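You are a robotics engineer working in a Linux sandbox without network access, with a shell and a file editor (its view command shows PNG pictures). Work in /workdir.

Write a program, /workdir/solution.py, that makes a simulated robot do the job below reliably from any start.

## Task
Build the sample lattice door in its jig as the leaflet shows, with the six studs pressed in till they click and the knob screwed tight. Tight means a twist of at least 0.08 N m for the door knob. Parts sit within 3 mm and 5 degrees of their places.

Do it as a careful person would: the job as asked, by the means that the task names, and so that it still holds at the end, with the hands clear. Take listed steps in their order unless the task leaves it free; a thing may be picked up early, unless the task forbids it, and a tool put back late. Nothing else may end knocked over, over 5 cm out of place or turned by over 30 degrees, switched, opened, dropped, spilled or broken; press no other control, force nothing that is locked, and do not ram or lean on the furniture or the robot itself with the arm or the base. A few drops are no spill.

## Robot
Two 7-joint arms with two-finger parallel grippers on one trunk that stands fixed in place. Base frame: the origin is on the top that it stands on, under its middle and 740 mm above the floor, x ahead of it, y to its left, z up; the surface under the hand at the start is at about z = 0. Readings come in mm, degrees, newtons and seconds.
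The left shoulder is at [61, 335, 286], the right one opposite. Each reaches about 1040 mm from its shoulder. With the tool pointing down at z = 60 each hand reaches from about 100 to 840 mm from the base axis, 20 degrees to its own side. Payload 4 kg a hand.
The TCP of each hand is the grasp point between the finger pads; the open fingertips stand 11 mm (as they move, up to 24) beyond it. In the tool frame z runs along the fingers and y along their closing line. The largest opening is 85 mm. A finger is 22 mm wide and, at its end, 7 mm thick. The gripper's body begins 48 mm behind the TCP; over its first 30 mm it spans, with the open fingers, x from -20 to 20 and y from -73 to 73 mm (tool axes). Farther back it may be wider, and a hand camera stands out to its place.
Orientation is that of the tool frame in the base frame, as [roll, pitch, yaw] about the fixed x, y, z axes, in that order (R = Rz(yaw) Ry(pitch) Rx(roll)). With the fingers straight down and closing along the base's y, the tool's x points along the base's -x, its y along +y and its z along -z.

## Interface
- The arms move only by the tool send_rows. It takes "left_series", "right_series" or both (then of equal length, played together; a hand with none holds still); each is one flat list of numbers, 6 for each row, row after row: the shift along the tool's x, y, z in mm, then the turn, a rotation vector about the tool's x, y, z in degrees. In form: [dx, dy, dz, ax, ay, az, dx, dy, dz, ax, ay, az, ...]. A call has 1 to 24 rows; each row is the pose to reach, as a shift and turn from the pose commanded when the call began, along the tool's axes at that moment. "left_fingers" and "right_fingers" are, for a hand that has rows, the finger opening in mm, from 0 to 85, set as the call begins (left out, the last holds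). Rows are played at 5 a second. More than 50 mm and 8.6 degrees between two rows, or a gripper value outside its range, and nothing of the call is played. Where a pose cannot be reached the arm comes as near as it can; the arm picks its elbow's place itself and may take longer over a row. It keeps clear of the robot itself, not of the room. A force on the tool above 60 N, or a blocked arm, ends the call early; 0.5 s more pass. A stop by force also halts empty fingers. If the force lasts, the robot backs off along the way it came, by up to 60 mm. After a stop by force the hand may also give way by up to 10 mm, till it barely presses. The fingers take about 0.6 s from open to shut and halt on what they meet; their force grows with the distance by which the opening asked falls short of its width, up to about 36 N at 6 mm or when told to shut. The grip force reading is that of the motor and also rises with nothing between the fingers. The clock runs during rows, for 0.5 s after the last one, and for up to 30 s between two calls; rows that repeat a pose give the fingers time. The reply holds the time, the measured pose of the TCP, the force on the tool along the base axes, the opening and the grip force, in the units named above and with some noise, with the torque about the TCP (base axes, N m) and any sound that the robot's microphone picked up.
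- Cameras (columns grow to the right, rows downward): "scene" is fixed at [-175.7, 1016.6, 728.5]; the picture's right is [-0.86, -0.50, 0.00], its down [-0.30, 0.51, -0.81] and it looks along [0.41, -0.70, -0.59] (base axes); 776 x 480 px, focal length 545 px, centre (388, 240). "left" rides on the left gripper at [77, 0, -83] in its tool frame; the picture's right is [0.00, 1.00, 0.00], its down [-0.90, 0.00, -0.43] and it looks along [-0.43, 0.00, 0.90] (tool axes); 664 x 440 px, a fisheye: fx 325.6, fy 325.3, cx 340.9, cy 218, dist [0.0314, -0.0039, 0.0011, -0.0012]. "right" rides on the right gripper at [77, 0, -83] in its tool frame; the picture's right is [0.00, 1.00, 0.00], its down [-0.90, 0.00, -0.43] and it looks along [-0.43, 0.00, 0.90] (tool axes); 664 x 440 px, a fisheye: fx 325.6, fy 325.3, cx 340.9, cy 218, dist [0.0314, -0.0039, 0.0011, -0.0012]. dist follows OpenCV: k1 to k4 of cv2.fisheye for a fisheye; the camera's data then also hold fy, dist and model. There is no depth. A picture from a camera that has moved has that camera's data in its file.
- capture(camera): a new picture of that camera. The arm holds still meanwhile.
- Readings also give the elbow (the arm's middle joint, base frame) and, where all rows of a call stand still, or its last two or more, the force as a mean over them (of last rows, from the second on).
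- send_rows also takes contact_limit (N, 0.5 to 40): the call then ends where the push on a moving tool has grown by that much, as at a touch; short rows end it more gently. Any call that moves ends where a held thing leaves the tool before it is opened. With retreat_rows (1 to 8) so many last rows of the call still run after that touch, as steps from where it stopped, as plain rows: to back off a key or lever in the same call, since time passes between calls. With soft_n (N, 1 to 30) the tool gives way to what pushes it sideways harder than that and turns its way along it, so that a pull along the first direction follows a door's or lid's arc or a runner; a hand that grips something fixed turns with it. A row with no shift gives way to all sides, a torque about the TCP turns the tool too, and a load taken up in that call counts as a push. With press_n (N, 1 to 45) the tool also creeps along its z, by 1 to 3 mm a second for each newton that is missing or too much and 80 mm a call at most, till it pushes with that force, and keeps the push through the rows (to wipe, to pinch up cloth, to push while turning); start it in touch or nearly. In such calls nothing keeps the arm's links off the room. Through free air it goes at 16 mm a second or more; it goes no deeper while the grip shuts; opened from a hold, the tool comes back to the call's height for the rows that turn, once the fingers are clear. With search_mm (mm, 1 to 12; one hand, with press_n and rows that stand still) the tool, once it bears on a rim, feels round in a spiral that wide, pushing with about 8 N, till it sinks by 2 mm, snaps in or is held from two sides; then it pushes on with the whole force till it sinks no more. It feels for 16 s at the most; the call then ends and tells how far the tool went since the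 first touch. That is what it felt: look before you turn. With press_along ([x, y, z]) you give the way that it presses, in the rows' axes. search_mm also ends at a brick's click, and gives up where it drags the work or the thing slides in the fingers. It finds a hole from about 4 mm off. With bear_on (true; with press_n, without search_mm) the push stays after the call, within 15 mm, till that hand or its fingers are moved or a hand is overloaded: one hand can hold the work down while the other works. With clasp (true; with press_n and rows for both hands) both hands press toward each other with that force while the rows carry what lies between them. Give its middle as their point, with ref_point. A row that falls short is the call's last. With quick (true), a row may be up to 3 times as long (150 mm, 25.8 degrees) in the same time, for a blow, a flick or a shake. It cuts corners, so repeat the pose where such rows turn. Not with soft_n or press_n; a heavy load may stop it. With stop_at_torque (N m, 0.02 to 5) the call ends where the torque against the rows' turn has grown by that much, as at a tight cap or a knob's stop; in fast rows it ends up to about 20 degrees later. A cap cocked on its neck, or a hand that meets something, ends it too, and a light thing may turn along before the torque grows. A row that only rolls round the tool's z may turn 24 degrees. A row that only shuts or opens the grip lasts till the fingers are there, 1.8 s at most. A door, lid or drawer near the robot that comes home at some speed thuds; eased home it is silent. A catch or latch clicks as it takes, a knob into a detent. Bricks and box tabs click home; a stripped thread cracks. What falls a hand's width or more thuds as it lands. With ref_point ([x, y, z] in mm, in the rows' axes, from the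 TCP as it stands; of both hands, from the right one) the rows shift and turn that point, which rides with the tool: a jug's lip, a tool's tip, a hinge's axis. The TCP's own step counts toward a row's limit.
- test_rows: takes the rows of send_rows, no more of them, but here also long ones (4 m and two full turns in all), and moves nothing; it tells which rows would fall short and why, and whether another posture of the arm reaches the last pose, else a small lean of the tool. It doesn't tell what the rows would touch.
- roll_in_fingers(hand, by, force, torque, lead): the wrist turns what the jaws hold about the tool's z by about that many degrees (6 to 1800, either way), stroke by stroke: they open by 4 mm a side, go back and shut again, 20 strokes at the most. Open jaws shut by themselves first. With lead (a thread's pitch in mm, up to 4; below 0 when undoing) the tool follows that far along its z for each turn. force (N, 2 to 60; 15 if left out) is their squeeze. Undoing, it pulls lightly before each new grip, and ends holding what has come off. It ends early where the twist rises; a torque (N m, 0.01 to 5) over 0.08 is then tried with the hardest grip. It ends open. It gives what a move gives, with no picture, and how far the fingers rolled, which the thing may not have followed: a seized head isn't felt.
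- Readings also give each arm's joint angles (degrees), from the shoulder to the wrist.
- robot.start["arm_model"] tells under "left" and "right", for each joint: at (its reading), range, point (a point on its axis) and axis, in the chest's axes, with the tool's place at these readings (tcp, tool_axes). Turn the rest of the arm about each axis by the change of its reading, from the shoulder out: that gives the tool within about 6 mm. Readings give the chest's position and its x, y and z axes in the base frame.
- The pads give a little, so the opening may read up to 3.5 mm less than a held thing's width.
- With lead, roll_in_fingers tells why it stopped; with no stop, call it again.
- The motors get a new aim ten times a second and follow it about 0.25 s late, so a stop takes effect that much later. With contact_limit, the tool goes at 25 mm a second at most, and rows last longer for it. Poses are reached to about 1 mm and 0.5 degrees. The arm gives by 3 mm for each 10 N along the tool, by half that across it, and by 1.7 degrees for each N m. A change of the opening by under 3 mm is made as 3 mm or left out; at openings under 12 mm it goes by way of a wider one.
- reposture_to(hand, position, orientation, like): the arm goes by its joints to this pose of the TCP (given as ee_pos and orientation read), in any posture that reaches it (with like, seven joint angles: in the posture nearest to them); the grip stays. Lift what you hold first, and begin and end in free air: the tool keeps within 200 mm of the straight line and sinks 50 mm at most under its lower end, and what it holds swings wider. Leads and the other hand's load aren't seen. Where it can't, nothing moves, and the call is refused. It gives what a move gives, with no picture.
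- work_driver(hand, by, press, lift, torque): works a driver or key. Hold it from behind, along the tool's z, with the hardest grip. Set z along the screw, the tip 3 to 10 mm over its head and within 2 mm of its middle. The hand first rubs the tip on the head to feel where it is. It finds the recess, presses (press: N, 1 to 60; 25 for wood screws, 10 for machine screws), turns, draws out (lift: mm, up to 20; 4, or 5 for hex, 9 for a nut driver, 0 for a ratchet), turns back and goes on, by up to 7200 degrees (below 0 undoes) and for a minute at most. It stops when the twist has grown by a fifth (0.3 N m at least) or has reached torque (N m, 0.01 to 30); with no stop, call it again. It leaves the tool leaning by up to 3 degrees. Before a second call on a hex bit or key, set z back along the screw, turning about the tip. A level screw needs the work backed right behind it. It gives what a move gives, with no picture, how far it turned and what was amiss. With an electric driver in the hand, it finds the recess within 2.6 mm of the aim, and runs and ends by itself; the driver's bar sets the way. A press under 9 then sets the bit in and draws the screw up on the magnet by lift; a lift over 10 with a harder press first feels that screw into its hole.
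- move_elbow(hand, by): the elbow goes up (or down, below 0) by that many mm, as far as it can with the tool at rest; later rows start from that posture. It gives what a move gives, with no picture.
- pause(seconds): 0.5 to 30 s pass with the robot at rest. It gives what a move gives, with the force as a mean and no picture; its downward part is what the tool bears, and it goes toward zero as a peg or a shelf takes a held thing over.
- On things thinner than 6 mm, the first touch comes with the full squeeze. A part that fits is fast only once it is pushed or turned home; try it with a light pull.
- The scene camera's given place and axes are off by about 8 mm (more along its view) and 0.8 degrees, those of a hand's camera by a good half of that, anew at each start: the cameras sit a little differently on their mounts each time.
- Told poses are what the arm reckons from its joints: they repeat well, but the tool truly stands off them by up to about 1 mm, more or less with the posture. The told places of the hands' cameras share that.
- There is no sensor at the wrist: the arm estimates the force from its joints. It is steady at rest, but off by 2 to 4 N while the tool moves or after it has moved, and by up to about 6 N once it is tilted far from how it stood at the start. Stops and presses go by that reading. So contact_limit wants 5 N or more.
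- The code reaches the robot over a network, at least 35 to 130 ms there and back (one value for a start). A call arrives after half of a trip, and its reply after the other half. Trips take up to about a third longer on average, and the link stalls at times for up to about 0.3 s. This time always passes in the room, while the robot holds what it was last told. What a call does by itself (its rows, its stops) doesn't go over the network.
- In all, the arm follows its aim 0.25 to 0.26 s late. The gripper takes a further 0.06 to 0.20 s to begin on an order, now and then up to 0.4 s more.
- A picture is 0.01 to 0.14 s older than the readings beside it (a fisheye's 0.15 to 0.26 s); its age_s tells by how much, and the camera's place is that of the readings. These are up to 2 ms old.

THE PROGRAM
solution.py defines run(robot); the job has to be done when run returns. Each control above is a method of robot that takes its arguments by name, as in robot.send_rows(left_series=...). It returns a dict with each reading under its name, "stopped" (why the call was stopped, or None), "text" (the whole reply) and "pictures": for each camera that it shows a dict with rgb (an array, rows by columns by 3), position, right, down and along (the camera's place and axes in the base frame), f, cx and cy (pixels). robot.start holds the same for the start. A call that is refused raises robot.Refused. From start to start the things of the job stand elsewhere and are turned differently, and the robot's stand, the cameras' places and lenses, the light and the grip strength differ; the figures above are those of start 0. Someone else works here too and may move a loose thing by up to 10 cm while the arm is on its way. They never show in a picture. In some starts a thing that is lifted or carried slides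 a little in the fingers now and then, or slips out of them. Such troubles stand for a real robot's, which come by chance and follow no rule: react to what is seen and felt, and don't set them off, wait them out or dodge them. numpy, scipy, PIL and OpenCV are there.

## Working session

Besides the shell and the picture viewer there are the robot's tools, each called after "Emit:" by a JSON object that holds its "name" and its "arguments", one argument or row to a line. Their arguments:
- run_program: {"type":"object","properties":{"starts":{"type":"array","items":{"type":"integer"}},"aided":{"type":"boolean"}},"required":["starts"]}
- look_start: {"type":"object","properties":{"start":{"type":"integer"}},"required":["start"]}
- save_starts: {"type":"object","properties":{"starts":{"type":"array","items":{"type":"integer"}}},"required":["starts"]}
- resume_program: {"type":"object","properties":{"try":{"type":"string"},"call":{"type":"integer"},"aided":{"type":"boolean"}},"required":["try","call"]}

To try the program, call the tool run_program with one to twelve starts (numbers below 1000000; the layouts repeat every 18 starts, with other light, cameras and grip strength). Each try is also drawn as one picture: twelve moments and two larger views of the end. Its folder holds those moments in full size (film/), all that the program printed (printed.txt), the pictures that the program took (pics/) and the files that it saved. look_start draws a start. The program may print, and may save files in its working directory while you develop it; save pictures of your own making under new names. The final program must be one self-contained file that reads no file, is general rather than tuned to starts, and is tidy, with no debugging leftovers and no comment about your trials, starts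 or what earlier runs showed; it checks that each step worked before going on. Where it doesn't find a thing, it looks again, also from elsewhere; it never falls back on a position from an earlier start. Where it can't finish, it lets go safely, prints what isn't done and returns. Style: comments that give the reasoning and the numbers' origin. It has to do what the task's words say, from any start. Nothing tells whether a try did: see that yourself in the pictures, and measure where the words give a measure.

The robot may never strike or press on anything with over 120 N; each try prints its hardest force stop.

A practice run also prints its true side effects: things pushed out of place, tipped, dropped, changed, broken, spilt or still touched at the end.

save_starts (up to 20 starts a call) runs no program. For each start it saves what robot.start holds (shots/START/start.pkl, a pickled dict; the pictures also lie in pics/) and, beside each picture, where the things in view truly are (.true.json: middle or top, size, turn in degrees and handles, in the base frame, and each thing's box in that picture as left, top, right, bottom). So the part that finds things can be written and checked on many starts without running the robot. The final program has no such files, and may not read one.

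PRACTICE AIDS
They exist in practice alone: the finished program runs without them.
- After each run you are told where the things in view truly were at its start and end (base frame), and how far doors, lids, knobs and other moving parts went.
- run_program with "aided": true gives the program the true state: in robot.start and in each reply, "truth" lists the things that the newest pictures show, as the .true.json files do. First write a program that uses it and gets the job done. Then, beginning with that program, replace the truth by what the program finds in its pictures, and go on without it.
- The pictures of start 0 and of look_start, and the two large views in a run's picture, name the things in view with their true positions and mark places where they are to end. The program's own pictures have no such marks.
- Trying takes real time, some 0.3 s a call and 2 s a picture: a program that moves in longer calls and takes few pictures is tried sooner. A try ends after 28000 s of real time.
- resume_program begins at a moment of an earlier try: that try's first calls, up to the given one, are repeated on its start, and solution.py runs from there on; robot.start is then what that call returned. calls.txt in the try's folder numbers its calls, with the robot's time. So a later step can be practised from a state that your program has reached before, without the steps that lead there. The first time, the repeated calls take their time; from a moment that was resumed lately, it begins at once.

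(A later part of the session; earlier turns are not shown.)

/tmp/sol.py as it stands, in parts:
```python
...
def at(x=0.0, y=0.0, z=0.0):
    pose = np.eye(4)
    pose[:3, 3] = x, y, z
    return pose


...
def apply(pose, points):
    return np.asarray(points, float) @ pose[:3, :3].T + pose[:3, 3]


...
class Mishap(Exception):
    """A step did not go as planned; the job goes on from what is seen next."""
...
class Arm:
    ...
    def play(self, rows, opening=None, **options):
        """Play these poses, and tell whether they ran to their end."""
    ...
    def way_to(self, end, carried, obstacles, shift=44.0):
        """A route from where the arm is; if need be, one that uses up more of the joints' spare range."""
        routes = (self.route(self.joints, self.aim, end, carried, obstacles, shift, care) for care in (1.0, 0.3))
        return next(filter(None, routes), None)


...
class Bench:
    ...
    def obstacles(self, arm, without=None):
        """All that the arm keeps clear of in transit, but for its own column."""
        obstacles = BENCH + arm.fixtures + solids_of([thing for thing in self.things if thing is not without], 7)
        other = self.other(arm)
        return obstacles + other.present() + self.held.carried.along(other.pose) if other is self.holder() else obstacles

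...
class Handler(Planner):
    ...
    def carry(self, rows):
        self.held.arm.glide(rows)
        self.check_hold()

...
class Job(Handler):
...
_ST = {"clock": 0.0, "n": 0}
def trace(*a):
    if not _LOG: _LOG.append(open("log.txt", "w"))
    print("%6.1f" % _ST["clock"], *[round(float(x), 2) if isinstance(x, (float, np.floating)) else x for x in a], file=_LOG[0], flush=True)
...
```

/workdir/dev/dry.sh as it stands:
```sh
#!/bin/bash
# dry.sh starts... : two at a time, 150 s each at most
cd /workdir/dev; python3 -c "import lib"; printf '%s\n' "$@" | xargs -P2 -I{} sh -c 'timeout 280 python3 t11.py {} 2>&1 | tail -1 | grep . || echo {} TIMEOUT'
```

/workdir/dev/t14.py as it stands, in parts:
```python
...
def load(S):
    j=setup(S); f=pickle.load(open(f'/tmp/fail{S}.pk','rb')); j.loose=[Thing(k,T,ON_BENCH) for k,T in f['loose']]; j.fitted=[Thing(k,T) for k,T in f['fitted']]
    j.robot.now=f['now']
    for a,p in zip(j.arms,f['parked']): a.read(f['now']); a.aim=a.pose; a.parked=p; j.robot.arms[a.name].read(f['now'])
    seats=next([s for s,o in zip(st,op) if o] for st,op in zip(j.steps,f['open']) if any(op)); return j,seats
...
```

```bash
cd /workdir; python3 -c "
import pickle
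for s in range(18): print(s, round(pickle.load(open(f'shots/{s}/start.pkl','rb'))['left_ee_pos'][0]),end='; ')
"; cat dev/dbg.py | head -50; cat dev/build.py
```

```text
0 429; 1 208; 2 406; 3 452; 4 474; 5 438; 6 430; 7 468; 8 452; 9 430; 10 62; 11 477; 12 401; 13 425; 14 444; 15 66; 16 486; 17 455; 

# ---- development only ----
import pickle, time, traceback
np.set_printoptions(precision=1, suppress=True, linewidth=220)
_LOG = []
_ST = {"clock": 0.0, "n": 0}
def trace(*a):
    if not _LOG: _LOG.append(open("log.txt", "w"))
    print("%6.1f" % _ST["clock"], *[round(float(x), 2) if isinstance(x, (float, np.floating)) else x for x in a], file=_LOG[0], flush=True)
def _extra(text):
    return [l[:300] for l in text.split("\n") if l.strip() and not l.startswith(("clock", "left_", "right_", "chest", "left joints", "right joints", "stops so far"))]
def trace_move(arm, aim, options):
    r = arm.reply; _ST["clock"] = r["clock"]; d = arm.pose[:3, 3] - aim[:3, 3]
    if r["clock"] > _ST.get("cap", 2500): raise _Cap()
    o = {k[:7]: v for k, v in options.items() if k not in ("press_along", "ref_point")}
    trace("  .", arm.name[0], arm.pose[:3, 3], "d", d, round(length(step_between(aim, arm.pose)[3:]), 1), "F", np.array(r[arm.name + "_force"]), "w", arm.width, *(["M", str(r[arm.name + "_moment"]), "g", r[arm.name + "_grasp_force"]] if _ST.get("M") else []), o or "", np.round(arm.joints).astype(int), _extra(arm.text) or "")
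_PICS = []
def trace_picture(arm, picture):
    _ST["n"] += 1; picture.number = _ST["n"]; _PICS.append((arm.name, arm.width, arm.pose, arm.mount.pose)); trace("  picture", _ST["n"], arm.name)
    pickle.dump(_PICS, open("pics.pk", "wb"))
def dump(bench, name="state.pk"):
    pickle.dump({"jig": bench.jig.pose, "leaflet": bench.leaflet, "loose": [(t.kind, t.pose) for t in bench.loose], "fitted": [(t.kind, t.pose) for t in bench.fitted], "mounts": [a.mount.pose for a in bench.arms]}, open(name, "wb"))
def maybe_drop(job, plan, rows): pass
class _Cap(BaseException): pass
_run = run
def run(robot):
    try: _run(robot)
    except _Cap: print("CAP")
import glob,sys,re
src=''.join(open(f).read() for f in sorted(glob.glob('/workdir/src/[a-z]_*.py')))
if sys.argv[1:]==['final']: src=''.join(l for l in src.splitlines(True) if '# DBG' not in l)
else: src+=open('/workdir/dev/dbg.py').read()+''.join(open('/workdir/dev/'+f).read() for f in sys.argv[1:])
open('/workdir/solution.py','w').write(src); compile(src,'solution.py','exec'); print(len(src.splitlines()),'lines')
```

```bash
cd /workdir; cat > dev/s_pit.py <<'E'

_DROPS = {}
_init = Job.__init__
def __init(job, robot):
    _init(job, robot)
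    _ST["rng"] = np.random.default_rng(5 + int(abs(robot.start["left_ee_pos"][0] * 10) + abs(robot.start["right_ee_pos"][1] * 10)))
    if round(robot.start["left_ee_pos"][0]) in _STUDS:
        job.steps = job.steps[:3]; _DROPS.update({"stud": 6}); _ST["cap"] = 1900
    else:
        job.steps[2] = job.steps[3] = job.steps[4] = []; job.clear_jig = lambda: None; _ST["cap"] = 2100
        _DROPS.update({"knob": 2})
Job.__init__ = __init
def maybe_drop(job, plan, rows):
    kind, rng = plan.thing.kind, _ST["rng"]
    if not plan.seat or not _DROPS.get(kind) or kind == "stud" and getattr(plan.seat, "dropped", 0): return
    arm = plan.arm
    for _ in range(30):
        if kind == "knob": x, y = rng.uniform(-20, 130), rng.uniform(-48, 48)
        else: x, y = rng.choice([-132, -70, -22, 134]) + rng.uniform(-5, 5), rng.choice([-1, 1]) * rng.uniform(25, 52)
        shift = apply(job.door, (x, y, 0)) - plan.goal[:3, 3]
        route = arm.way_to(at(*shift[:2]) @ plan.over_place, plan.carried, job.obstacles(arm), 28)
        if route: break
    else: return
    _DROPS[kind] -= 1; plan.seat.dropped = 1
    job.carry(route[0])
    trace("TEST drop", kind, (arm.pose @ plan.in_hand)[:3, 3], round(x), round(y))
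    arm.play([at(*rng.uniform(-12, 12, 2)) @ arm.aim], plan.grasp.width + 12)
    raise Mishap("left the tool (test)")
def _fast(job, seat): seat.fast = True; trace("TEST fast")
Job.tighten = Job.press_stud = _fast
_STUDS = [208, 474, 430, 430, 66, 406]
E
python3 dev/build.py s_pit.py; bash dev/dry.sh 0 5
```

```text
2665 lines
0 1018 s 108 cpu 25 rep st*:l11/0 st*:r-2/0 lo:r0/0 Pr0 Pr0 hi:l0/0 Pl0 Pl0 he:l0/10 Pl0 Pl0 lo:l-20/0 Pl0 Pl0 ki:r38/0 Pr0 Pr0 st:l5/18 st:l5/18 st:l5/18 st:l5/18 st:r5/18 st*:l9/40 st:r5/18 Pr0 Pr0 Pr0 Pr0 Pr0 Pr0 mu:l0/20 Pl0 Pl0 pa:l0/0 Pl0 Pl0 pa:r0/45 Pr0 Pr0 lo:r0/0 Pr0 Pr0 lo:r0/0 Pr0 Pr0 sh:r0/0 Pr0 Pr0 sh:r0/10 Pr0 Pr0 sh:l41/20 Pl0 Pl0 kn:l0/0 Kr0 Pr0
5 892 s 163 cpu 6 rep st*:l12/2 st*:l0/0 hi:l0/0 Pl0 Pl0 lo:l0/0 Pl6 Pl0 ki:l0/0 Pl0 Pl0 lo:l0/0 Pl0 Pl0 he:l0/10 Pl6 Pl12 st:l5/18 st:l2/30 st*:l3/20 st:l5/18 st*:l3/20 st:l5/18 st*:l4/0 st:l5/18 st*:l3/20 st:l5/18 Pl0 Pl0 Pl0 Pl0 Pl0 Pl20 mu:l0/10 Pl0 Pl0 pa:l0/10 Pl0 Pl0 pa:l0/32 Pl0 Pl0 lo:l0/20 Pl0 Pl6 lo:l0/32 Pl0 Pl6 sh:l0/20 Pl0 Pl0 sh:l-41/32 Pl0 Pl0 sh*:r-40/10 sh:l0/20 Pl0 Pl6 kn:l0/0 Kl0 Pl0
```

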